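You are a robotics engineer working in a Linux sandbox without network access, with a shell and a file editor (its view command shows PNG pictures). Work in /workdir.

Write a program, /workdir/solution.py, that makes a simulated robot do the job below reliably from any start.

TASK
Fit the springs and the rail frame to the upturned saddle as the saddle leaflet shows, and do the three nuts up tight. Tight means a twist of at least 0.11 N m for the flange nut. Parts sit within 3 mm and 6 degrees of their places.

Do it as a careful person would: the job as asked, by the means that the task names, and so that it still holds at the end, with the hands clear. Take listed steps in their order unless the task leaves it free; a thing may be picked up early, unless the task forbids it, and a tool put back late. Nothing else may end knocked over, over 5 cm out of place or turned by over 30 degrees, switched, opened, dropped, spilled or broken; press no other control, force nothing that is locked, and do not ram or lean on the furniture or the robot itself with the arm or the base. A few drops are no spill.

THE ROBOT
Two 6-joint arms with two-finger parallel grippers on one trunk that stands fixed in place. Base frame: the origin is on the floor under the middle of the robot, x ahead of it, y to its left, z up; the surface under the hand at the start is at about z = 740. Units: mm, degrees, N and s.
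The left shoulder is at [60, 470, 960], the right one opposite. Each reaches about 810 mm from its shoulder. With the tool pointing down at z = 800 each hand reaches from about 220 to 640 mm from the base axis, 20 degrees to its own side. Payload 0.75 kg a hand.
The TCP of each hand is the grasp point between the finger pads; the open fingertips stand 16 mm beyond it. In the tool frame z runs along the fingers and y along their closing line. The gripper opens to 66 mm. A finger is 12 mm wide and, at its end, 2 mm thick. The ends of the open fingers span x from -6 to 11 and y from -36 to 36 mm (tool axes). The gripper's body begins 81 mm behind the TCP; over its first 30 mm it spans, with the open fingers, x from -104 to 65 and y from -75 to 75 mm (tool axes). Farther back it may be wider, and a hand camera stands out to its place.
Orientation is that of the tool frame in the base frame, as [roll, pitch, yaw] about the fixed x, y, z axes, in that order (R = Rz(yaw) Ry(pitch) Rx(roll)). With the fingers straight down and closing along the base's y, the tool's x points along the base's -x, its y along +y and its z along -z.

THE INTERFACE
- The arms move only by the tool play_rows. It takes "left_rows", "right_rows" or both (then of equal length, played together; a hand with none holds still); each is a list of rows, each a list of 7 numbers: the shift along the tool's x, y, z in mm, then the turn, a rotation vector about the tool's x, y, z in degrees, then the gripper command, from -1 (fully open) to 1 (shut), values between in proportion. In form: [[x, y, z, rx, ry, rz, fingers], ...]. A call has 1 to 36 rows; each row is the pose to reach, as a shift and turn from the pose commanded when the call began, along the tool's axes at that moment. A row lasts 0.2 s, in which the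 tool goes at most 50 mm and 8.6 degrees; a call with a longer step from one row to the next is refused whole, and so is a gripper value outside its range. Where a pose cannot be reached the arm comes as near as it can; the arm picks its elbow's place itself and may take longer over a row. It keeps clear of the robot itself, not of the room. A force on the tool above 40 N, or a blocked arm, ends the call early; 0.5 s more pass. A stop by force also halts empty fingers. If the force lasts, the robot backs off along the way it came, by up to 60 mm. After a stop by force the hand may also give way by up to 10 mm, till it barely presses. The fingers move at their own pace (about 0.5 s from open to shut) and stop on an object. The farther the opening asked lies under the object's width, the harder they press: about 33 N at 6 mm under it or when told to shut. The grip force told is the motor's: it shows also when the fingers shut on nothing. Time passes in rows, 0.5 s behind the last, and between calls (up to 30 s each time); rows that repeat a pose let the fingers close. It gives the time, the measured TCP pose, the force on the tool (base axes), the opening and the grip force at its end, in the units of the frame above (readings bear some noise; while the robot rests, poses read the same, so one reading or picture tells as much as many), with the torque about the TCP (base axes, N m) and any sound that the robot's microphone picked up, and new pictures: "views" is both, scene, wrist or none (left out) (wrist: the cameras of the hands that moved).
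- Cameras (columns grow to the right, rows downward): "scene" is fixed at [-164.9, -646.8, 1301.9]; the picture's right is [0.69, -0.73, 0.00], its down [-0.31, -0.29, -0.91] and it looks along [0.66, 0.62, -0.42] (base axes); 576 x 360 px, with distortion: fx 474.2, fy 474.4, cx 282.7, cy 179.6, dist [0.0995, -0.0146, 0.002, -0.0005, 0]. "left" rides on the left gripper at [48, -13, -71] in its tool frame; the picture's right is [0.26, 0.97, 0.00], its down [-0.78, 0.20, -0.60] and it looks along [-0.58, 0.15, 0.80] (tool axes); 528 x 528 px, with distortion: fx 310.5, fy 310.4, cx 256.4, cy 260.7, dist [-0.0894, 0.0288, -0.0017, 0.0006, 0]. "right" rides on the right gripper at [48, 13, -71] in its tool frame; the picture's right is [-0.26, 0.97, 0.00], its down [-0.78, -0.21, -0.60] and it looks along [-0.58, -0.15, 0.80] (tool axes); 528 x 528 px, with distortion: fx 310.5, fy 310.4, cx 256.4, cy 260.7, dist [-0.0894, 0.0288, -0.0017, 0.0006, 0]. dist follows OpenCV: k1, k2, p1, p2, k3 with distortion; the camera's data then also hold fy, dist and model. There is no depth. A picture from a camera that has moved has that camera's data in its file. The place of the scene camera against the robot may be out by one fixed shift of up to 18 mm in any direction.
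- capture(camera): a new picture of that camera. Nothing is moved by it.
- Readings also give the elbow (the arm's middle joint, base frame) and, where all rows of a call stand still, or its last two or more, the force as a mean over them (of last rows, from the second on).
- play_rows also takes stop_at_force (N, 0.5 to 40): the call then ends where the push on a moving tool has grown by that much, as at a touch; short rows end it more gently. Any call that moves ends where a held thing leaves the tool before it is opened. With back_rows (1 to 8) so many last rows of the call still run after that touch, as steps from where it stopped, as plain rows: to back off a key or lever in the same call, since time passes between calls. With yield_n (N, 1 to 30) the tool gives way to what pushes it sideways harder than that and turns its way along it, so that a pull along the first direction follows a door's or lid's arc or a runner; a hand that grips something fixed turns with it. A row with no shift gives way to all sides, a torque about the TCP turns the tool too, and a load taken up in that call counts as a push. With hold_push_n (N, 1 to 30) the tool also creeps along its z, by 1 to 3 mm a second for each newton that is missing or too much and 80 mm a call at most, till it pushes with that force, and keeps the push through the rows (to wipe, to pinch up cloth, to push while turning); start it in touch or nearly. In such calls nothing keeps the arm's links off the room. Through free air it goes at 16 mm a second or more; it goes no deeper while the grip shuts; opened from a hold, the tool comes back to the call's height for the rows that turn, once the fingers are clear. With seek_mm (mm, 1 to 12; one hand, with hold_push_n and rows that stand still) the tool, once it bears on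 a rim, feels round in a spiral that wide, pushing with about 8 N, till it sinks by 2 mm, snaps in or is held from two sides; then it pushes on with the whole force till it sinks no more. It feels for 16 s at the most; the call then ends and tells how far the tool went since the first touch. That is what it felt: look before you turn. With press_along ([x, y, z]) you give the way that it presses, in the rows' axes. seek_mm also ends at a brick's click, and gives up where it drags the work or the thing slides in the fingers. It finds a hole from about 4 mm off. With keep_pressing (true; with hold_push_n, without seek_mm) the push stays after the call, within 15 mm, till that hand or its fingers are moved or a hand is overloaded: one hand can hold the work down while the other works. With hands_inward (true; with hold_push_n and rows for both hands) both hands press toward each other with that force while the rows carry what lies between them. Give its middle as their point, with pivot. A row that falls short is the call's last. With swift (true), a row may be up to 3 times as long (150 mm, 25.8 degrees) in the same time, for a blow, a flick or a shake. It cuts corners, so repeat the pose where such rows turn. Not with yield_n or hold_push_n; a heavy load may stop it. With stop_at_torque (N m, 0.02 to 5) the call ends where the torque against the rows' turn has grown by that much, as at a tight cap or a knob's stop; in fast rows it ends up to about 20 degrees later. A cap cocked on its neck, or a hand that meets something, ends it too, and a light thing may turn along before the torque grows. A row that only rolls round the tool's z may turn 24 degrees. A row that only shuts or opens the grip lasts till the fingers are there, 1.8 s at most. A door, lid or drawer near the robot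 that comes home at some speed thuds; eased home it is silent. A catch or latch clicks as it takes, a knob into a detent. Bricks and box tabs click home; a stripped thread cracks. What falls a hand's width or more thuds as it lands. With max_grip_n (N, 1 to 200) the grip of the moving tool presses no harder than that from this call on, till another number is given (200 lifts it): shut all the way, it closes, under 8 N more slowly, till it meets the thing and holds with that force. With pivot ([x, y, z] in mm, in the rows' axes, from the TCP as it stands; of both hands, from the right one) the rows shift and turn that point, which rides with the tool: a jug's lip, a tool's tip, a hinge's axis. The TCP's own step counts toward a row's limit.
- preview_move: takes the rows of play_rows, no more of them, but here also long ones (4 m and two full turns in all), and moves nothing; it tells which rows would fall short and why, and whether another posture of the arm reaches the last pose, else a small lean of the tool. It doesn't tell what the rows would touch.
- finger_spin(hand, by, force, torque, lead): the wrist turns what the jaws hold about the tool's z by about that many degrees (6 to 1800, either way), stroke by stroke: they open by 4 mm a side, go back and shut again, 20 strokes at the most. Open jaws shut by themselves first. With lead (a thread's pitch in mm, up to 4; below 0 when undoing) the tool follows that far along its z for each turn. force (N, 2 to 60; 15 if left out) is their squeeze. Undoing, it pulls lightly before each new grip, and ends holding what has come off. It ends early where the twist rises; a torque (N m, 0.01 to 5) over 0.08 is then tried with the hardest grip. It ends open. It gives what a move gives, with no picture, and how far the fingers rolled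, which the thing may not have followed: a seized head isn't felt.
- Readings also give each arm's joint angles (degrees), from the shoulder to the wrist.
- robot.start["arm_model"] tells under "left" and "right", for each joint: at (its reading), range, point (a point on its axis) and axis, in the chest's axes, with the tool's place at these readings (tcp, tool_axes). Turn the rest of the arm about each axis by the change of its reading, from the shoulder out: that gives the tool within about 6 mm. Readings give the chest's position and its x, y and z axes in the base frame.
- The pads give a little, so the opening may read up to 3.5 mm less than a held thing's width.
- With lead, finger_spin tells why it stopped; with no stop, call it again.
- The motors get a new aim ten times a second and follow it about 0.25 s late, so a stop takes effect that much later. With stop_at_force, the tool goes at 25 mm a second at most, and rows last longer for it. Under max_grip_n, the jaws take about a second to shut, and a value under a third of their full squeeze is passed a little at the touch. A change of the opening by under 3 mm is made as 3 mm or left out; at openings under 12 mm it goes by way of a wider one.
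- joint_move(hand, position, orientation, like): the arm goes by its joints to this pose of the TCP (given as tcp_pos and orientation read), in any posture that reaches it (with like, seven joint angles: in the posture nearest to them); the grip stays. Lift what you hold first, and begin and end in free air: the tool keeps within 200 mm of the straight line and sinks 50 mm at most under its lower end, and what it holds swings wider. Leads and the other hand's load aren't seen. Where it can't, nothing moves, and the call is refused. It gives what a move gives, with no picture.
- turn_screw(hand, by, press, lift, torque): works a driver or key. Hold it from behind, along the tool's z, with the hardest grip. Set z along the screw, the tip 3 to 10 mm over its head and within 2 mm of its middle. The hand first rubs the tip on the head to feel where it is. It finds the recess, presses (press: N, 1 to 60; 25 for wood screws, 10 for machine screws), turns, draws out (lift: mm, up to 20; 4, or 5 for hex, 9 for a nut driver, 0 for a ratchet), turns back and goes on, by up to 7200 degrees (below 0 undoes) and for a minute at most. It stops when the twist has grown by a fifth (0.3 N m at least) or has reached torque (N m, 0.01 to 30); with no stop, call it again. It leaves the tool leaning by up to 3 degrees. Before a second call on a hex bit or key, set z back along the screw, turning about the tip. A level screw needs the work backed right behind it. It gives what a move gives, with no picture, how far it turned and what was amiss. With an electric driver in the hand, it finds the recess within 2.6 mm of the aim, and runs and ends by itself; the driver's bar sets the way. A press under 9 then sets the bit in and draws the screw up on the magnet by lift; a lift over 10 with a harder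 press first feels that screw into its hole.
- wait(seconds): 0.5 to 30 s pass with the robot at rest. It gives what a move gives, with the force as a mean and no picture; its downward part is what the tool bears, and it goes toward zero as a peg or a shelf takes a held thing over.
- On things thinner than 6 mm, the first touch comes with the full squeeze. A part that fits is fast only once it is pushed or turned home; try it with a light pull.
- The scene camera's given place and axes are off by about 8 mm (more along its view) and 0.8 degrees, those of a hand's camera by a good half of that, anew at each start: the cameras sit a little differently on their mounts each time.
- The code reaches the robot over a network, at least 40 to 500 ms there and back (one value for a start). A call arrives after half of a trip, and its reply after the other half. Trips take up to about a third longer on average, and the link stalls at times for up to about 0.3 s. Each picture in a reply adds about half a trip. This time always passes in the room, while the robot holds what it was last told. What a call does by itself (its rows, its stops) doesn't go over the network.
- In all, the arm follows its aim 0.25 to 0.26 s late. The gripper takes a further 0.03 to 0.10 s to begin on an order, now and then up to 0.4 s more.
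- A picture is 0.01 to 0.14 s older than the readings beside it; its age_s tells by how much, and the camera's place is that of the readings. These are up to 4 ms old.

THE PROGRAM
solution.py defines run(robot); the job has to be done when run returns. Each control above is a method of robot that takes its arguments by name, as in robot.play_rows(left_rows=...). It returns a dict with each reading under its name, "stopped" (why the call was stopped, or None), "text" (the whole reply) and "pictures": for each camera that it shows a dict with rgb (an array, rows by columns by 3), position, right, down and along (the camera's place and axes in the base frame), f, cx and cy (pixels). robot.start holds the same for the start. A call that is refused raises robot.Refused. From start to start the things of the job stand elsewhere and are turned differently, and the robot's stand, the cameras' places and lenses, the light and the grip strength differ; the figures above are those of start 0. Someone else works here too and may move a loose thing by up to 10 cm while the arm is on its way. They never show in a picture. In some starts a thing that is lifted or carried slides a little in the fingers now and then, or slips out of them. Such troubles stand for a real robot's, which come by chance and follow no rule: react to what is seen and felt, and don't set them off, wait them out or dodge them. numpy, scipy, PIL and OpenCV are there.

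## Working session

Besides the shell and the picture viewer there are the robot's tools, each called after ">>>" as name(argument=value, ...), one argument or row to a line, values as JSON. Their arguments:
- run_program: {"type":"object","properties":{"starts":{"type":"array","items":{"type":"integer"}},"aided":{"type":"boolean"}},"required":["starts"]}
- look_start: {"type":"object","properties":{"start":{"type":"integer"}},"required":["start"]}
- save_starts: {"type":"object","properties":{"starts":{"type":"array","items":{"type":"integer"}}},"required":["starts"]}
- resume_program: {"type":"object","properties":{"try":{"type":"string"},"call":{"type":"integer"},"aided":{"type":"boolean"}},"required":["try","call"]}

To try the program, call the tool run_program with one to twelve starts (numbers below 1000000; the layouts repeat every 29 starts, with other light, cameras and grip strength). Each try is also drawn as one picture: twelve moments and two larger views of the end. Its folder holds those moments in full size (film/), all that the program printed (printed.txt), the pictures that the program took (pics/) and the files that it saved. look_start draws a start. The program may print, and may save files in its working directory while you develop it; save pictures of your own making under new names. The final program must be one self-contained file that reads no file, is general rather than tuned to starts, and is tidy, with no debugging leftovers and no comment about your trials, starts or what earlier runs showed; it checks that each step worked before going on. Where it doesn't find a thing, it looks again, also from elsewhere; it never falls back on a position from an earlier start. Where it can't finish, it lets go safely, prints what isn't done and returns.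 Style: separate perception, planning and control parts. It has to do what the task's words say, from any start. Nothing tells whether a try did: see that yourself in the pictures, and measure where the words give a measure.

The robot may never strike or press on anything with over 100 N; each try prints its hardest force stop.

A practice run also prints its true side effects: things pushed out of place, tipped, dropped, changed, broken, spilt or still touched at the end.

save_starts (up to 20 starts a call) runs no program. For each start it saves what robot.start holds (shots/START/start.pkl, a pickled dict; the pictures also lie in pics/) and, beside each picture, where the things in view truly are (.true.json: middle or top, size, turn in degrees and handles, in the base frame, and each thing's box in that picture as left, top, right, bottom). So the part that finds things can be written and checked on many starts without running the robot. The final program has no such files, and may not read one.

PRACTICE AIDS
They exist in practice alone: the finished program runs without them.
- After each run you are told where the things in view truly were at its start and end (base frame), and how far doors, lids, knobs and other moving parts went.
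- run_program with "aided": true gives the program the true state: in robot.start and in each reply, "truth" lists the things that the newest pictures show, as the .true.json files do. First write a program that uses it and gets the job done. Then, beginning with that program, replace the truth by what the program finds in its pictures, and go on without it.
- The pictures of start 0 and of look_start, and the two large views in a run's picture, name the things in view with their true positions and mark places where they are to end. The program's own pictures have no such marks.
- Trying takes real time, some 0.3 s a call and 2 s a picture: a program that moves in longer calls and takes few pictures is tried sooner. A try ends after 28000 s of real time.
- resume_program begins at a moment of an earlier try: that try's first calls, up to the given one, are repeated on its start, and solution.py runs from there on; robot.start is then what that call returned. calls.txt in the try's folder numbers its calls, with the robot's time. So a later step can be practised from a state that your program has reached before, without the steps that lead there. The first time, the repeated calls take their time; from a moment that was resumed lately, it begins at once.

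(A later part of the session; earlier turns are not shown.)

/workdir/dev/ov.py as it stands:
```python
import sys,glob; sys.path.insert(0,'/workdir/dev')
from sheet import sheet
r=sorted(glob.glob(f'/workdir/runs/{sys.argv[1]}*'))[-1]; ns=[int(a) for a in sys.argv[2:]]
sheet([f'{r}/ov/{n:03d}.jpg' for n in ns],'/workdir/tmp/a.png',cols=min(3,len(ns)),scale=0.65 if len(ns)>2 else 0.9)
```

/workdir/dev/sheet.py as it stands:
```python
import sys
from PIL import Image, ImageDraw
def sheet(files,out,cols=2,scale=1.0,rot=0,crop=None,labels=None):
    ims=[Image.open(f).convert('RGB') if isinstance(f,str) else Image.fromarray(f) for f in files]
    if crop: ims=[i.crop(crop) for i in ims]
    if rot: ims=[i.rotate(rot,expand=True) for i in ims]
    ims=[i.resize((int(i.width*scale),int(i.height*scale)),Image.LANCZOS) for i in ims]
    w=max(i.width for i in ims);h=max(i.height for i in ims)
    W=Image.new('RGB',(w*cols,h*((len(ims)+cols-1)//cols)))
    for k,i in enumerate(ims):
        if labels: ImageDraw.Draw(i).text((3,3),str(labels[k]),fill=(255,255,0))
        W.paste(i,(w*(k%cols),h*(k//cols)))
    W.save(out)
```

```bash
cd /workdir && sed -n '/^PLAN/,$p' runs/011_start0/trace.txt | cut -c1-180; echo; sed -n '/^PLAN/,$p' runs/011_start9/trace.txt | grep -v "^  see\|fit(" | cut -c1-180
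```

```text
PLAN lower spring cup left cost 2.0 pitch 15 yaw -15->15 from [-19.9 190.0 8.0]
  l t=56 tip [-19.0 191.8 54.3] err [1.0 1.7 -6.6 0.3 0.3 -0.3] q [-36 -51 89 7 37 -26] sag [-0.04 -1.13 -0.29 0.05 0.10 -0.35] F [4 -4 -3] op 66.1 gf 0.1
  see#10 left share 0.77 n 236 d [0.6 0.1 -0.1 -0.0 0.0 0.0] |u| 0.5 sd [0.17 0.29 0.33] wood 0.29 saddle [0.1 0.1 -0.0]
    fit(refit) #10 share 0.68 n 119 d [0.4 -0.1 -0.6 0.1 -0.8 0.0] at [-19.5 190.0 7.4] tilt [-0.8 -0.1] sd [0.28 0.09 0.46 0.74 0.66 0.00]
    fit(pin_down) #10 share 0.66 n 119 d [-0.0 0.0 0.0 0.0 0.0 0.0] at [-19.9 190.0 8.0] tilt [-0.0 0.0] sd [0.09 0.08 0.00 0.00 0.00 0.00]
  l t=58 tip [-22.9 191.2 21.1] err [-2.8 1.2 -0.9 0.0 0.4 0.2] q [-36 -47 90 8 32 -29] sag [-0.01 -0.95 -0.77 0.31 0.07 -0.31] F [-1 1 -2] op 54.0 gf 0.0
  see#11 left share 0.73 n 187 d [-0.4 -0.1 -0.0 -0.0 0.1 0.1] |u| 0.8 sd [0.14 0.26 0.24] wood 0.29 saddle [0.1 0.0 -0.0]
    fit(refit) #11 share 0.65 n 127 d [0.1 0.0 -0.1 -0.1 0.1 -0.0] at [-19.8 190.0 7.9] tilt [0.1 0.1] sd [0.25 0.08 0.29 0.48 0.44 0.00]
    fit(pin_down) #11 share 0.65 n 127 d [-0.0 -0.0 0.0 0.0 0.0 0.0] at [-19.9 190.1 8.0] tilt [-0.0 -0.0] sd [0.08 0.07 0.00 0.00 0.00 0.00]
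  l t=60 tip [-17.5 187.6 7.3] err [2.3 -2.3 1.3 -0.3 -0.2 0.1] q [-36 -45 89 9 30 -29] sag [0.02 -1.12 -0.15 0.50 -0.10 -0.33] F [1 -2 -2] op 54.0 gf 0.0
  l t=62 tip [-21.0 191.7 5.0] err [-1.2 1.6 -0.9 0.3 -0.0 0.0] q [-36 -45 90 10 30 -30] sag [0.02 -1.05 -0.52 -0.01 0.00 0.03] F [-0 0 -2] op 54.0 gf 0.1
  l t=63 tip [-18.7 188.4 8.1] err [1.2 -1.6 2.2 -0.2 0.0 0.1] q [-36 -45 89 9 30 -29] sag [0.02 -0.98 -0.09 0.37 -0.36 -0.18] F [2 -1 -0] op 54.0 gf 0.0
  l t=67 tip [-17.1 190.0 36.5] err [0.2 0.2 -1.6 0.1 -0.4 -0.3] q [-36 -49 89 9 34 -29] sag [0.02 -1.10 -0.33 -0.20 0.18 0.05] F [6 -5 -1] op 39.5 gf 33.5
  see#12 left share 0.89 n 61 d [0.1 0.2 -0.1 0.1 -0.0 0.0] |u| 0.3 sd [0.36 0.40 0.51] wood 0.29 saddle [0.1 0.0 -0.0]
    fit(_find_in_hand) #12 share 0.66 n 109 d [1.1 -0.2 -0.1 -0.4 -0.2 -0.0] at [-18.3 190.7 36.2] tilt [-0.6 0.2] sd [0.27 0.09 0.29 0.46 0.42 0.99]
  l t=70 tip [35.3 81.5 129.7] err [-1.0 1.3 -0.7 0.2 0.7 0.0] q [-44 -30 35 12 77 -61] sag [-0.11 -1.25 -0.08 0.15 -0.49 -0.26] F [-7 7 -2] op 39.5 gf 33.1
  l t=72 tip [36.4 80.6 115.9] err [-0.1 0.3 -1.4 0.1 -0.0 0.1] q [-44 -30 37 12 74 -62] sag [-0.09 -1.27 -0.33 0.02 -0.29 -0.04] F [4 -3 1] op 39.5 gf 33.4
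  see#13 left share 0.76 n 241 d [0.4 0.4 -0.1 0.0 0.1 0.0] |u| 0.6 sd [0.69 0.37 0.46] wood 0.29 saddle [0.1 0.0 0.0]
    fit(_find_in_hand) #13 share 0.60 n 109 d [0.2 0.0 -0.1 0.2 -0.2 0.0] at [35.6 80.8 115.6] tilt [-0.1 -0.3] sd [0.23 0.15 0.29 0.45 0.45 1.00]
    MISS [-0.49 -0.76 1.64 -0.28 0.14 -0.12] hold [1.7 0.1 2.0 0.3 -0.2 0.3]
  l t=74 tip [37.1 80.8 103.9] err [0.9 0.6 0.4 0.1 -0.1 0.0] q [-44 -29 38 12 72 -62] sag [-0.09 -1.27 -0.33 0.02 -0.29 -0.04] F [-0 1 -1] op 39.5 gf 33.5
  see#14 left share 0.76 n 238 d [-0.3 -0.4 0.4 -0.1 -0.0 -0.0] |u| 0.9 sd [0.59 0.35 0.34] wood 0.29 saddle [0.3 0.1 0.1]
    fit(_find_in_hand) #14 share 0.62 n 109 d [-0.1 -0.1 0.1 0.1 0.1 0.0] at [35.6 80.1 104.2] tilt [0.0 -0.1] sd [0.24 0.15 0.30 0.44 0.46 1.00]
    MISS [-8.02] hold [1.8 0.1 1.8 0.2 -0.2 0.3]
  l t=78 tip [39.6 81.6 28.1] err [3.1 1.2 1.0 -0.2 -0.4 0.2] q [-44 -24 43 13 62 -65] sag [-0.09 -1.27 -0.33 0.02 -0.29 -0.04] F [3 -2 -1] op 38.9 gf 33.2
  see#15 left share 0.69 n 108 d [-0.5 -0.3 0.3 0.0 -0.0 -0.1] |u| 1.1 sd [0.65 0.62 0.16] wood 0.29 saddle [0.7 0.8 0.0]
    fit(_find_in_hand) #15 share 0.14 n 90 d [1.5 0.6 1.4 -1.1 2.7 -0.0] at [39.5 81.6 29.6] tilt [2.3 1.2] sd [0.48 0.29 0.61 0.96 1.05 1.00]

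PLAN lower spring cup right cost 4.4 pitch 25 yaw 45->45 from [-94.9 189.9 8.0]
  r t=58 tip [-96.4 187.7 48.7] err [-1.4 -2.1 -13.3 -0.7 0.5 -0.1] q [63 -22 37 -9 52 20] sag [0.08 -0.93 -1.19 -0.17 0.34 0.09] F [4 8 -1] op 66.1 gf 0.0
  r t=60 tip [-95.9 190.0 20.5] err [-1.0 0.3 -1.5 -0.4 -0.0 -0.1] q [63 -19 38 -10 49 22] sag [-0.11 -1.30 -0.66 0.18 -0.23 -0.23] F [-4 -8 -1] op 54.0 gf 0.1
  r t=62 tip [-92.5 189.9 9.6] err [2.3 -0.2 2.7 0.6 0.1 -0.3] q [62 -19 38 -10 46 22] sag [0.17 -0.96 -0.90 -0.16 0.15 -0.19] F [4 7 -1] op 54.0 gf 0.2
  r t=64 tip [-95.4 191.8 10.2] err [-0.7 1.9 3.3 0.0 -0.3 0.3] q [63 -18 38 -10 47 22] sag [-0.02 -0.85 -0.52 0.04 -0.14 -0.18] F [-8 -13 2] op 54.0 gf 0.0
  r t=66 tip [-96.0 188.6 2.9] err [-1.1 -1.2 -3.9 -0.4 0.4 -0.0] q [63 -18 38 -10 47 22] sag [-0.01 -1.21 -0.41 -0.18 -0.41 -0.05] F [-6 -11 1] op 54.0 gf 0.0
  r t=69 tip [-95.6 189.7 33.1] err [0.2 1.1 -0.2 0.3 -0.3 0.2] q [63 -21 38 -10 50 21] sag [-0.01 -1.22 -0.55 -0.04 0.14 -0.02] F [3 9 -2] op 39.5 gf 28.2
  r t=73 tip [34.0 77.6 127.1] err [0.9 -0.6 1.2 -0.3 -0.2 -0.0] q [45 -30 38 -1 59 -1] sag [-0.02 -1.33 -0.06 0.35 -0.36 -0.10] F [7 6 1] op 39.5 gf 28.4
  r t=75 tip [30.2 77.6 110.0] err [-2.9 -0.7 -2.7 -0.1 0.4 0.0] q [46 -30 41 -0 56 -1] sag [-0.02 -1.07 -1.00 0.18 -0.05 -0.18] F [-2 -4 -1] op 39.5 gf 27.8
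    MISS [3.15 0.17 2.70 -0.38 -0.19 0.14] hold [-3.7 -0.2 -1.8 -0.3 -1.5 0.1]
  r t=76 tip [33.5 79.7 116.4] err [0.4 1.7 3.5 0.4 0.1 -0.1] q [45 -29 38 -0 58 -1] sag [-0.03 -1.14 -0.26 -0.12 -0.49 -0.22] F [-4 -4 -0] op 39.5 gf 27.6
    MISS [-0.48 -1.80 -3.74 -0.33 -0.18 0.12] hold [-3.8 -0.2 -1.6 -0.4 -1.4 0.1]
  r t=78 tip [33.5 77.4 110.0] err [0.3 -0.3 -3.1 -0.1 -0.3 0.3] q [45 -30 40 -1 56 -1] sag [-0.03 -1.20 -0.78 0.05 0.22 0.06] F [8 9 -0] op 39.5 gf 28.2
    MISS [-0.50 0.14 3.29 -0.04 0.59 -0.28] hold [-3.9 -0.2 -1.5 -0.3 -1.7 0.1]
  r t=80 tip [34.1 78.1 114.4] err [1.2 0.5 1.3 0.1 -0.0 -0.0] q [45 -29 38 -0 58 -1] sag [0.04 -1.38 -0.22 -0.04 -0.02 0.13] F [8 8 2] op 39.5 gf 27.9
  r t=83 tip [33.8 78.1 99.9] err [0.8 0.5 0.8 0.1 -0.0 -0.4] q [45 -28 40 -1 56 -1] sag [0.04 -1.38 -0.22 -0.04 -0.02 0.13] F [6 6 -1] op 39.5 gf 28.0
    MISS [-8.42] hold [-3.9 -0.3 -1.5 -0.2 -1.7 0.1]
  r t=87 tip [33.4 77.5 26.4] err [0.4 -0.1 3.5 -0.0 -0.1 -0.2] q [45 -23 44 -1 46 -1] sag [0.04 -1.38 -0.22 -0.04 -0.02 0.13] F [-1 -2 1] op 39.5 gf 28.2
    MISS [2.71] hold [-3.5 -0.1 -2.2 0.0 -2.2 -0.1]
  r t=89 tip [33.8 78.2 25.0] err [0.9 1.1 6.6 0.3 -0.4 -0.0] q [45 -23 43 -0 46 -1] sag [0.04 -1.38 -0.22 -0.04 -0.02 0.13] F [8 7 6] op 39.5 gf 28.1
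    MISS [2.25] hold [-3.1 0.0 -2.8 -0.2 -1.9 0.0]
  r t=91 tip [34.4 78.7 25.3] err [0.9 1.3 12.2 0.5 -0.6 0.1] q [45 -23 44 -1 46 -1] sag [0.04 -1.38 -0.22 -0.04 -0.02 0.13] F [-2 -3 8] op 39.5 gf 28.3
    MISS [2.48] hold [-2.9 -0.0 -3.0 -0.2 -1.8 0.0]
  r t=93 tip [34.2 78.7 25.5] err [-0.0 0.1 0.1 -0.1 -0.1 -0.0] q [45 -23 43 -1 46 -0] sag [0.04 -1.38 -0.22 -0.04 -0.02 0.13] F [-1 -1 2] op 39.5 gf 27.8
  r t=96 tip [32.9 77.2 55.7] err [-2.2 -0.4 -5.0 -0.3 0.4 0.0] q [45 -26 43 -1 50 -0] sag [0.04 -1.67 -0.51 -0.10 0.05 0.08] F [4 4 -3] op 53.6 gf 0.0
RESULT lower spring cup [0.2 -0.0 -4.0 -0.6 -1.4 0.0]
  r t=99 tip [33.5 77.5 122.8] err [0.7 0.4 -2.1 -0.1 0.0 -0.0] q [45 -30 37 -1 59 -1] sag [0.04 -2.09 -0.10 0.02 -0.04 -0.00] F [14 14 -0] op 53.6 gf 0.1
CHECKPOINT done0 after call 35
PLAN lower spring cup left cost 2.0 pitch 10 yaw -45->-30 from [-19.7 190.0 8.0]
  r t=104 tip [-182.8 -290.6 247.7] err [-2.8 0.1 6.4 0.5 -1.5 0.1] q [20 -98 108 -0 79 19] sag [-0.22 -0.32 -0.42 0.07 0.06 -0.20] F [-0 -0 -1] op 65.7 gf 0.1
  l t=109 tip [-20.9 191.2 51.3] err [-1.0 1.0 -9.2 0.7 0.8 0.1] q [-43 -37 63 0 55 3] sag [-0.12 -1.46 0.08 -0.03 -0.36 0.02] F [-2 4 0] op 66.1 gf 0.0
  l t=111 tip [-20.6 190.3 23.1] err [-0.9 0.3 1.1 -0.0 -0.1 0.1] q [-43 -35 65 0 50 3] sag [-0.06 -1.16 -0.28 -0.09 -0.25 0.17] F [-1 1 -1] op 54.0 gf 0.0
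  l t=113 tip [-18.4 188.5 6.5] err [1.3 -1.4 1.1 -0.1 -0.2 -0.2] q [-43 -33 64 0 48 3] sag [-0.02 -1.25 0.11 -0.17 -0.30 0.05] F [6 -4 0] op 54.0 gf 0.0
  l t=115 tip [-21.3 191.2 2.9] err [-1.5 1.2 -2.5 0.2 0.2 -0.1] q [-43 -33 65 0 48 3] sag [-0.00 -1.33 -0.25 -0.17 -0.12 -0.03] F [4 -3 -2] op 54.0 gf 0.0
  l t=116 tip [-20.0 190.3 5.5] err [-0.2 0.4 0.1 -0.0 -0.0 0.3] q [-43 -33 65 0 48 3] sag [-0.00 -1.23 -0.44 -0.18 -0.00 0.32] F [7 -6 -2] op 54.0 gf 0.0
  l t=120 tip [-21.1 191.1 34.6] err [-0.8 0.8 -1.2 0.2 0.2 -0.0] q [-43 -36 64 0 52 3] sag [-0.00 -1.32 -0.50 -0.18 -0.16 0.32] F [8 -8 -2] op 39.9 gf 27.7
  l t=123 tip [-87.1 78.4 129.7] err [-1.3 -1.6 1.6 -0.4 -0.0 -0.3] q [-57 -32 38 5 76 -27] sag [0.12 -1.08 -0.65 0.03 0.11 0.16] F [4 -7 1] op 39.9 gf 27.7
  l t=125 tip [-84.9 80.6 112.4] err [1.0 0.5 -2.6 0.2 0.2 0.0] q [-57 -31 39 6 74 -27] sag [-0.01 -1.53 -0.30 0.10 -0.08 0.04] F [6 -8 -1] op 39.9 gf 27.8
    MISS [-1.19 -0.40 2.43 -0.23 -0.53 0.03] hold [-0.7 0.2 0.3 0.5 -0.3 0.2]
  l t=127 tip [-84.8 79.9 112.7] err [0.8 0.1 0.3 0.0 -0.3 0.1] q [-57 -31 39 5 74 -28] sag [-0.01 -1.53 -0.30 0.10 -0.08 0.04] F [-0 -1 -1] op 39.9 gf 28.3
    MISS [-0.86 -0.05 2.27 -0.12 -0.62 0.02] hold [-0.7 0.2 0.3 0.6 -0.3 0.2]
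  l t=130 tip [-85.2 79.6 101.0] err [0.6 -0.1 0.1 -0.1 0.0 -0.1] q [-57 -31 41 6 72 -28] sag [-0.01 -1.53 -0.30 0.10 -0.08 0.04] F [8 -12 -0] op 39.9 gf 27.9
    MISS [-8.37] hold [-0.7 0.2 0.2 0.6 -0.2 0.2]
  l t=134 tip [-84.2 79.4 27.9] err [1.4 -0.1 3.4 -0.2 -0.3 0.1] q [-57 -26 46 7 62 -29] sag [-0.01 -1.53 -0.30 0.10 -0.08 0.04] F [4 -5 -0] op 39.5 gf 28.0
    MISS [2.92] hold [0.0 0.0 -0.9 1.1 -4.1 0.2]
  l t=136 tip [-84.4 79.6 24.9] err [0.7 -0.7 5.3 -0.1 -0.1 -0.1] q [-57 -22 38 5 69 -27] sag [-0.01 -1.53 -0.30 0.10 -0.08 0.04] F [-4 6 1] op 39.5 gf 28.2
    MISS [0.67] hold [0.4 0.0 -1.5 1.4 -5.3 0.1]
  l t=138 tip [-84.4 80.1 26.1] err [0.1 0.4 1.4 0.2 -0.0 0.0] q [-57 -22 38 5 69 -27] sag [-0.01 -1.53 -0.30 0.10 -0.08 0.04] F [-7 12 -2] op 39.5 gf 27.9
  l t=142 tip [-83.9 80.0 60.8] err [0.3 -0.4 -0.2 -0.0 0.0 0.1] q [-57 -24 36 5 74 -27] sag [-0.01 -1.71 0.03 0.11 -0.24 0.17] F [5 -8 -2] op 53.6 gf 0.1
RESULT lower spring cup [0.1 0.1 -5.1 0.0 -0.2 -0.0]
  l t=144 tip [-84.5 80.8 125.2] err [-0.7 1.0 0.2 -0.1 -0.2 -0.3] q [-57 -28 30 5 83 -26] sag [-0.01 -0.97 -1.37 0.05 0.62 -0.05] F [9 -13 1] op 53.6 gf 0.0
CHECKPOINT done1 after call 53
PLAN large spring left cost 1.7 pitch 30 yaw -75->-60 from [-176.3 -46.4 -9.0]
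  l t=148 tip [-175.7 -48.0 83.4] err [0.6 -1.8 0.7 0.2 0.0 0.1] q [-67 -29 47 -5 44 12] sag [0.03 -1.47 -0.20 -0.20 -0.19 0.25] F [2 -2 -1] op 65.7 gf 0.0
  l t=151 tip [-174.0 -45.5 47.0] err [1.0 1.4 1.2 -0.0 -0.1 -0.1] q [-67 -27 49 -6 38 13] sag [-0.12 -1.14 -0.63 -0.05 -0.07 -0.17] F [1 -2 -2] op 50.5 gf 0.1
  l t=154 tip [-176.4 -49.6 28.6] err [-2.0 -1.4 0.9 -0.1 -0.1 0.1] q [-67 -25 48 -6 37 13] sag [0.14 -1.10 -0.57 -0.34 -0.01 0.25] F [1 -3 -1] op 50.5 gf 0.0
  l t=155 tip [-172.9 -46.5 25.7] err [1.7 1.6 -2.0 0.4 0.3 -0.1] q [-67 -24 48 -6 37 14] sag [-0.14 -1.40 -0.22 0.06 -0.61 -0.29] F [-3 7 -1] op 50.5 gf 0.1
  l t=157 tip [-175.5 -48.7 24.6] err [-1.1 -0.5 -3.1 -0.1 -0.2 -0.1] q [-67 -24 49 -6 36 13] sag [-0.00 -1.65 -0.40 -0.06 -0.03 -0.23] F [3 -9 -3] op 50.5 gf 0.1
  l t=161 tip [-176.6 -46.1 51.4] err [-1.1 1.9 -3.2 0.4 0.4 0.2] q [-67 -27 49 -6 40 12] sag [-0.00 -1.72 -0.72 0.03 -0.16 -0.01] F [2 -5 -3] op 39.1 gf 28.4
  l t=165 tip [40.0 79.8 163.5] err [0.1 0.3 -1.6 0.1 0.1 -0.1] q [-44 -32 36 -9 55 23] sag [-0.04 -1.89 -0.65 0.09 -0.26 -0.20] F [-4 5 -6] op 39.1 gf 28.3
  l t=167 tip [41.8 77.5 157.6] err [2.1 -1.8 6.8 -0.6 -0.6 0.3] q [-44 -31 35 -10 55 20] sag [-0.00 -1.80 0.21 -0.12 -0.34 0.22] F [8 -10 1] op 39.1 gf 27.4
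    MISS [-2.13 1.45 -6.29 -1.48 -0.63 -0.28] hold [0.5 0.4 -3.3 -0.3 3.2 0.2]
  l t=169 tip [36.7 81.7 144.4] err [-2.4 1.7 -6.9 0.6 0.4 -0.0] q [-44 -33 42 -11 50 22] sag [0.08 -1.79 -0.88 -0.26 0.07 0.23] F [14 -13 -2] op 39.1 gf 28.1
    MISS [13.27 -1.20 7.78 -1.67 -1.29 -0.13] hold [1.2 0.2 -3.2 -0.1 4.7 0.1]
  l t=171 tip [51.0 79.5 160.2] err [1.6 -0.8 8.3 -0.2 -0.4 -0.1] q [-43 -32 39 -12 50 24] sag [0.06 -1.60 0.19 -0.48 -0.70 0.36] F [7 -7 1] op 39.1 gf 28.2
    MISS [-1.83 1.28 -7.84 -0.86 -0.48 0.07] hold [1.3 0.0 -2.6 0.1 6.1 -0.0]
  l t=174 tip [47.5 81.9 145.9] err [-1.1 0.5 -6.4 0.1 0.4 0.0] q [-43 -33 44 -14 46 25] sag [0.06 -1.84 -0.49 -0.20 -0.16 0.15] F [4 -4 -3] op 39.1 gf 27.7
  l t=177 tip [45.9 78.2 78.6] err [-2.8 -3.1 5.0 -0.3 -0.0 -0.1] q [-43 -29 49 -17 36 29] sag [0.27 -1.33 -0.57 -0.22 -0.31 0.52] F [7 -6 -1] op 39.1 gf 28.1
    MISS [3.15 2.69 -4.73 -1.11 -0.84 0.06] hold [2.0 0.2 -2.7 0.2 7.8 -0.1]
  l t=179 tip [46.1 81.0 69.3] err [-2.1 -0.7 -4.5 0.3 0.1 -0.1] q [-43 -29 51 -19 33 32] sag [0.49 -1.62 -0.80 -0.39 -0.01 0.60] F [0 -2 -4] op 39.1 gf 27.9
    MISS [2.22 0.58 4.72 -0.64 -0.42 0.08] hold [1.9 0.3 -2.4 0.2 8.3 -0.2]
  l t=181 tip [46.4 81.0 71.0] err [-1.2 -1.0 -2.9 0.3 0.3 -0.2] q [-43 -29 52 -20 33 33] sag [0.60 -2.03 -0.43 -0.45 -0.37 0.63] F [5 -5 -4] op 39.1 gf 27.3
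    MISS [1.44 1.16 3.02 -0.22 -0.33 0.17] hold [1.5 0.6 -2.0 0.2 8.2 -0.3]
  l t=183 tip [46.3 81.9 75.3] err [-0.8 -0.3 1.3 -0.2 -0.2 -0.3] q [-42 -30 53 -21 32 34] sag [0.61 -1.78 -0.77 0.07 -0.14 -0.06] F [3 -5 -4] op 39.1 gf 27.8
  l t=185 tip [49.4 79.2 68.5] err [2.2 -2.9 7.4 -0.6 -0.6 -0.0] q [-43 -29 52 -21 31 34] sag [0.61 -1.78 -0.77 0.07 -0.14 -0.06] F [6 -7 -1] op 39.1 gf 28.0
    MISS [5.79] hold [2.3 0.3 -1.7 0.9 9.1 -0.8]
  l t=188 tip [49.9 78.5 65.7] err [3.1 -3.6 7.9 -0.8 -0.6 0.3] q [-43 -29 53 -21 28 35] sag [0.61 -1.78 -0.77 0.07 -0.14 -0.06] F [9 -10 -2] op 39.1 gf 27.6
    MISS [2.34] hold [3.8 0.5 -2.0 0.6 11.2 -0.6]
  l t=190 tip [49.9 78.7 65.8] err [3.0 -3.4 12.2 -0.9 -1.1 0.1] q [-42 -29 56 -27 25 41] sag [0.61 -1.78 -0.77 0.07 -0.14 -0.06] F [1 -2 0] op 38.8 gf 27.9
    MISS [2.38] hold [3.6 0.2 -1.7 1.0 10.1 -0.9]
  l t=192 tip [49.7 79.1 65.7] err [-0.2 0.4 0.0 0.2 -0.0 -0.2] q [-42 -29 56 -27 25 40] sag [0.61 -1.78 -0.77 0.07 -0.14 -0.06] F [-5 4 -4] op 38.8 gf 27.5
  l t=195 tip [57.8 85.5 104.5] err [4.9 3.4 4.2 -0.1 -0.4 0.6] q [-42 -33 55 -22 29 35] sag [0.33 -1.48 -0.67 -0.40 -0.05 0.33] F [-1 1 -3] op 50.9 gf 0.1
RESULT large spring [1.9 -6.0 1.3 -3.5 -1.5 15.0]
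  l t=197 tip [60.8 86.1 125.4] err [2.9 0.6 0.3 -0.2 -0.0 0.1] q [-41 -34 53 -20 31 33] sag [0.19 -1.78 -0.13 -0.00 -0.19 -0.03] F [-2 2 -3] op 50.9 gf 0.1
CHECKPOINT done2 after call 76
PLAN large spring left cost 0.4 pitch 11 yaw -30->-39 from [-170.5 296.5 -9.0]
  l t=202 tip [-167.4 296.6 86.8] err [3.0 0.3 5.8 -0.8 -0.5 0.5] q [-48 -70 111 6 38 -22] sag [-0.27 -0.87 -0.12 0.23 -0.17 -0.16] F [1 -1 0] op 65.7 gf 0.0
  l t=205 tip [-172.8 299.3 41.5] err [-2.2 1.7 -2.4 0.5 0.1 -0.2] q [-49 -63 114 8 31 -23] sag [-0.04 -1.03 -0.50 -0.34 -0.04 0.37] F [-2 3 -4] op 50.9 gf 0.2
  l t=207 tip [-168.9 294.7 28.0] err [1.3 -2.3 2.1 -0.4 -0.1 0.1] q [-48 -61 113 7 28 -23] sag [-0.04 -0.91 -0.12 0.08 -0.23 0.15] F [1 -1 -3] op 50.9 gf 0.0
  l t=209 tip [-170.1 297.6 25.4] err [0.0 0.5 -0.5 0.0 -0.2 -0.1] q [-48 -60 114 8 27 -24] sag [-0.04 -0.91 -0.29 -0.30 0.05 0.39] F [-1 2 -2] op 50.9 gf 0.0
  l t=212 tip [-171.9 296.8 55.4] err [-1.3 -0.3 0.0 -0.0 0.0 0.2] q [-49 -65 113 7 33 -23] sag [0.01 -0.82 -0.43 -0.30 0.07 0.74] F [-1 3 -3] op 39.1 gf 27.9
  l t=217 tip [-202.7 79.5 169.9] err [-2.1 0.3 -6.7 1.0 0.6 -0.5] q [-73 -52 68 20 61 1] sag [0.09 -1.52 -0.38 0.16 -0.16 0.02] F [-1 3 -5] op 39.1 gf 27.4
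  l t=219 tip [-205.9 83.0 150.4] err [-0.6 -0.4 -0.1 -0.2 -0.2 0.0] q [-73 -53 73 22 56 -2] sag [0.22 -1.46 -0.56 -0.10 0.10 0.39] F [2 -7 -3] op 39.1 gf 28.3
    MISS [-514.73 8.22 -2.04 -5.95 18.99 32.35] hold [0.4 0.7 -2.4 -0.5 -0.3 0.0]
   TEXT {} None | 
  l t=227 tip [-478.9 118.5 219.0] err [242.0 -198.9 -68.3 27.5 49.3 -33.1] q [-111 -31 33 38 125 -74] sag [0.00 0.00 0.00 0.00 0.00 0.00] F [-3 -7 2] op 39.1 gf 28.1
```

View /workdir/runs/011_start9/film.png

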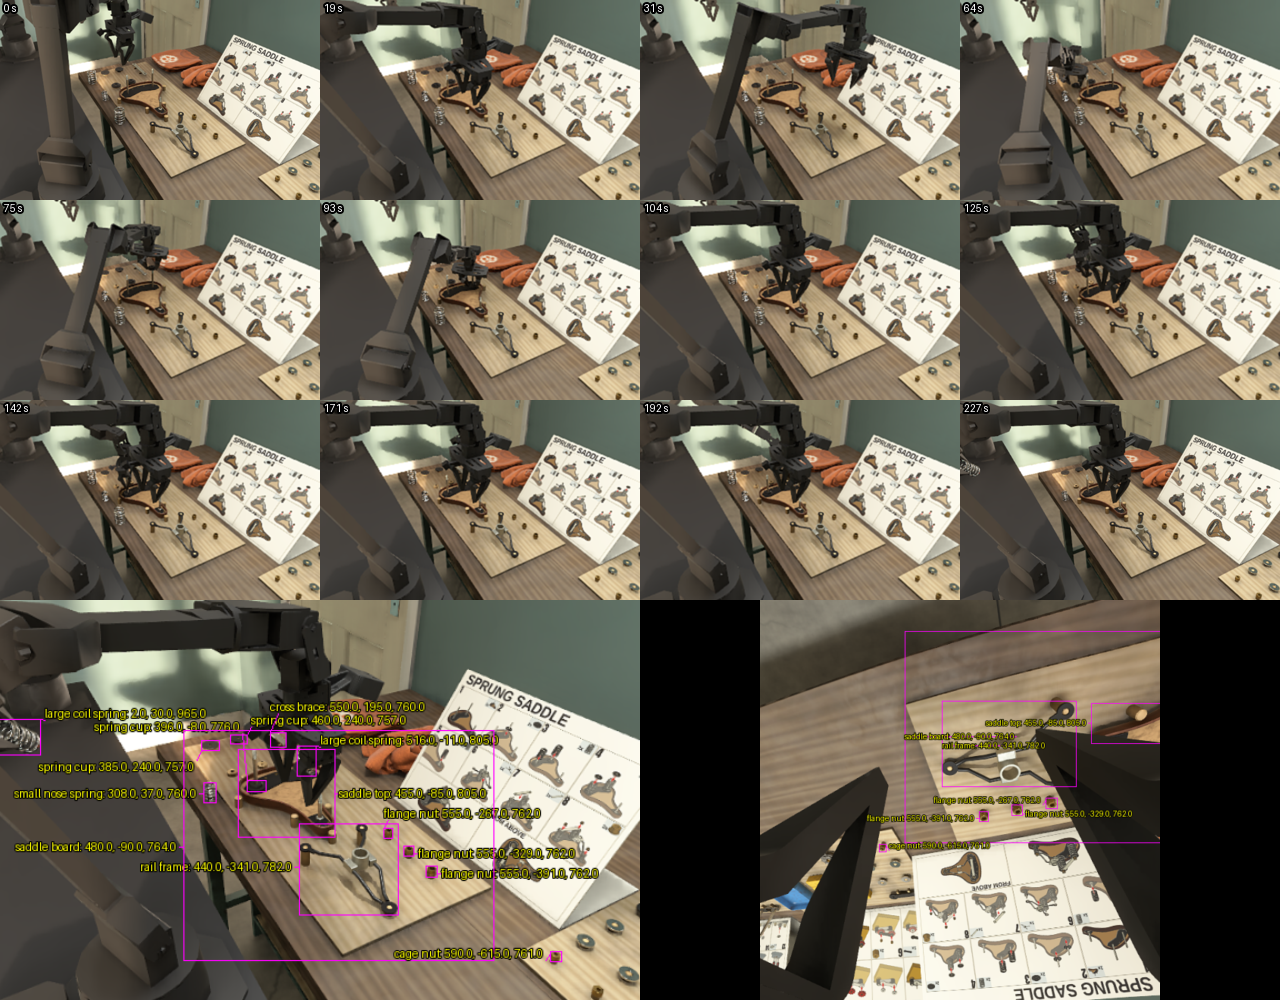

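```bash
cd /workdir && sed -n '/^CHECKPOINT done1/,$p' runs/011_start9/trace.txt | grep "^  see\|fit(" | cut -c1-170; python3 dev/ov.py 011_start9 32 33 34 35 38 43
```

```text
  see#31 left share 0.66 n 460 d [0.3 -0.6 0.2 -0.0 -0.0 0.0] |u| 0.6 sd [0.49 0.55 0.47] wood 0.29 saddle [-0.9 0.2 -0.2]
    fit(refit) #31 share 0.58 n 148 d [2.8 -0.2 -1.2 1.3 -1.8 -0.0] at [-173.5 -46.6 -10.2] tilt [-1.8 -1.3] sd [0.51 1.23 0.81 0.86 0.52 0.00]
    fit(pin_down) #31 share 0.53 n 148 d [-0.3 -0.3 0.0 0.0 0.0 0.0] at [-175.0 -46.9 -9.0] tilt [0.0 0.0] sd [0.19 0.24 0.00 0.00 0.00 0.00]
  see#32 left share 0.56 n 373 d [0.2 -0.1 -0.2 0.0 0.1 0.1] |u| 0.8 sd [0.47 0.51 0.42] wood 0.28 saddle [-0.8 0.3 -0.2]
    fit(refit) #32 share 0.59 n 161 d [0.8 -1.0 -0.3 0.5 -0.5 -0.0] at [-174.2 -47.9 -9.3] tilt [-0.5 -0.5] sd [0.35 0.50 0.38 0.52 0.46 0.00]
    fit(pin_down) #32 share 0.58 n 161 d [0.0 -0.2 0.0 0.0 0.0 0.0] at [-174.5 -48.2 -9.0] tilt [-0.0 0.0] sd [0.19 0.25 0.00 0.00 0.00 0.00]
  see#33 left share 0.54 n 244 d [0.7 0.6 0.6 0.1 -0.1 -0.2] |u| 1.5 sd [0.62 0.46 0.62] wood 0.25 saddle [-0.9 0.2 -0.2]
    fit(_find_in_hand) #33 share 0.45 n 130 d [-0.0 1.4 0.1 0.9 -0.2 -0.0] at [-176.0 -44.1 18.5] tilt [0.1 -1.5] sd [0.37 0.58 0.33 0.90 0.55 1.00]
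  see#34 left share 0.44 n 489 d [0.3 -1.1 -0.4 -0.1 -0.0 0.0] |u| 1.3 sd [0.44 0.38 0.44] wood 0.29 saddle [-0.9 0.2 -0.2]
    fit(_find_in_hand) #34 share 0.40 n 134 d [-0.5 0.9 -0.5 2.0 1.2 0.0] at [41.5 78.6 123.5] tilt [0.6 -1.5] sd [0.44 0.47 0.40 0.75 0.68 1.00]
  see#35 left share 0.46 n 435 d [0.2 -1.1 -0.3 -0.1 -0.1 0.1] |u| 1.3 sd [0.43 0.37 0.44] wood 0.29 saddle [-1.0 0.3 -0.3]
    fit(_find_in_hand) #35 share 0.39 n 135 d [-0.4 0.4 -0.5 1.2 0.9 -0.0] at [36.4 81.4 109.4] tilt [1.3 -1.7] sd [0.51 0.51 0.35 0.72 0.69 1.00]
  see#36 left share 0.40 n 636 d [-0.4 -0.4 0.4 0.0 -0.0 -0.1] |u| 1.6 sd [0.38 0.31 0.40] wood 0.29 saddle [-1.0 0.3 -0.3]
    fit(_find_in_hand) #36 share 0.43 n 135 d [-0.0 -0.3 -0.5 1.1 0.9 0.0] at [51.5 78.9 125.0] tilt [0.5 -0.9] sd [0.47 0.50 0.32 0.69 0.65 1.00]
  see#37 left share 0.34 n 608 d [-0.4 -0.1 0.2 0.0 0.0 -0.0] |u| 1.0 sd [0.36 0.33 0.42] wood 0.29 saddle [-1.0 0.3 -0.3]
  see#38 left share 0.16 n 283 d [-0.2 -0.4 0.1 -0.1 0.0 -0.0] |u| 0.6 sd [0.35 0.49 0.39] wood 0.29 saddle [-1.0 0.3 -0.3]
    fit(_find_in_hand) #38 share 0.47 n 110 d [-0.2 0.6 -0.4 1.4 0.8 0.0] at [46.5 77.5 43.0] tilt [0.8 -1.1] sd [0.55 0.53 0.28 0.70 0.68 1.00]
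  see#39 left share 0.14 n 253 d [2.2 2.0 -1.9 0.1 -0.0 0.4] |u| 2.7 sd [0.41 0.54 0.49] wood 0.29 saddle [-1.0 0.3 -0.3]
    fit(_find_in_hand) #39 share 0.42 n 119 d [0.3 -0.1 -0.2 0.4 0.3 0.1] at [47.5 79.6 33.6] tilt [0.4 -0.6] sd [0.56 0.54 0.28 0.71 0.68 1.00]
  see#40 left share 0.14 n 257 d [2.3 2.3 -2.1 0.1 -0.0 0.4] |u| 2.8 sd [0.40 0.52 0.54] wood 0.29 saddle [-1.0 0.3 -0.3]
    fit(_find_in_hand) #40 share 0.45 n 118 d [0.5 -0.4 -0.1 -0.0 0.0 0.1] at [48.2 79.0 35.3] tilt [0.3 -0.2] sd [0.52 0.52 0.27 0.71 0.66 1.00]
  see#41 left share 0.15 n 264 d [2.5 3.0 -2.5 0.3 -0.0 0.3] |u| 3.1 sd [0.33 0.45 0.44] wood 0.29 saddle [-1.0 0.3 -0.3]
  see#42 left share 0.15 n 249 d [2.0 2.2 -2.0 0.2 -0.1 0.2] |u| 2.5 sd [0.47 0.72 0.42] wood 0.29 saddle [-1.0 0.3 -0.3]
    fit(_find_in_hand) #42 share 0.41 n 143 d [-0.4 0.2 -0.7 0.3 1.2 0.1] at [51.4 76.9 32.1] tilt [0.6 0.4] sd [0.43 0.53 0.27 0.77 0.60 0.99]
  see#43 left share 0.14 n 248 d [1.2 1.5 -1.3 0.1 -0.0 0.2] |u| 1.9 sd [0.52 0.80 0.54] wood 0.29 saddle [-1.0 0.3 -0.3]
    fit(_find_in_hand) #43 share 0.40 n 144 d [-0.4 1.3 -0.7 2.0 0.8 0.1] at [52.3 77.2 28.6] tilt [0.1 -1.2] sd [0.55 0.71 0.30 1.14 0.92 0.99]
  see#44 left share 0.19 n 296 d [-0.4 -0.3 0.2 -0.1 0.1 -0.0] |u| 1.6 sd [0.54 0.79 0.53] wood 0.29 saddle [-1.0 0.3 -0.3]
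    fit(_find_in_hand) #44 share 0.42 n 142 d [-0.2 -0.5 -0.1 -1.2 -0.2 -0.1] at [52.8 75.6 28.7] tilt [-1.2 2.1] sd [0.42 0.55 0.25 0.68 0.63 1.00]
  see#45 left share 0.33 n 399 d [0.2 -0.1 0.1 -0.0 -0.0 0.1] |u| 1.6 sd [0.53 0.73 0.62] wood 0.29 saddle [-1.0 0.3 -0.3]
    fit(refit) #45 share 0.16 n 142 d [-1.7 -1.4 -1.1 -1.2 -0.7 0.0] at [51.2 74.2 27.6] tilt [-2.0 3.3] sd [1.08 1.08 0.72 1.09 1.00 0.00]
  see#46 left share 0.50 n 528 d [-1.0 -0.6 1.2 0.0 0.2 0.1] |u| 1.7 sd [0.29 0.47 0.59] wood 0.33 saddle [-0.5 0.4 -0.6]
    fit(refit) #46 share 0.57 n 161 d [1.5 1.3 -0.6 0.9 -1.6 0.0] at [-169.0 297.8 -9.6] tilt [-1.6 -0.9] sd [0.49 0.42 0.80 0.52 0.51 0.00]
    fit(pin_down) #46 share 0.55 n 161 d [-0.7 0.0 0.0 0.0 0.0 0.0] at [-170.7 297.4 -9.0] tilt [0.0 0.0] sd [0.19 0.18 0.00 0.00 0.00 0.00]
  see#47 left share 0.32 n 506 d [-0.2 -0.4 -0.2 0.0 0.1 0.2] |u| 1.2 sd [0.39 0.37 0.43] wood 0.33 saddle [-0.5 0.4 -0.6]
    fit(refit) #47 share 0.57 n 161 d [0.0 -0.1 0.5 -0.0 0.3 -0.0] at [-170.7 297.3 -8.5] tilt [0.3 0.0] sd [0.41 0.41 0.43 0.51 0.48 0.00]
    fit(pin_down) #47 share 0.54 n 161 d [0.1 -0.1 0.0 0.0 0.0 0.0] at [-170.2 297.1 -9.0] tilt [0.0 0.0] sd [0.21 0.20 0.00 0.00 0.00 0.00]
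  see#48 left share 0.28 n 441 d [-0.1 0.2 -0.4 0.0 0.0 0.2] |u| 0.7 sd [0.51 0.47 0.59] wood 0.33 saddle [-0.5 0.4 -0.6]
    fit(_find_in_hand) #48 share 0.64 n 109 d [-0.6 0.8 1.1 0.1 -0.1 0.0] at [-172.3 297.4 22.1] tilt [-0.1 -0.1] sd [0.43 0.40 0.42 0.58 0.49 1.00]
  see#49 left share 0.57 n 558 d [-0.1 -0.1 -0.5 -0.0 -0.1 0.1] |u| 1.0 sd [0.54 0.46 0.53] wood 0.27 saddle [-0.4 0.6 -0.6]
    fit(_find_in_hand) #49 share 0.59 n 107 d [0.0 0.2 0.8 -0.3 -0.3 -0.1] at [-194.8 84.1 119.2] tilt [-19.3 -0.4] sd [0.45 0.48 0.43 0.71 0.55 0.97]
```

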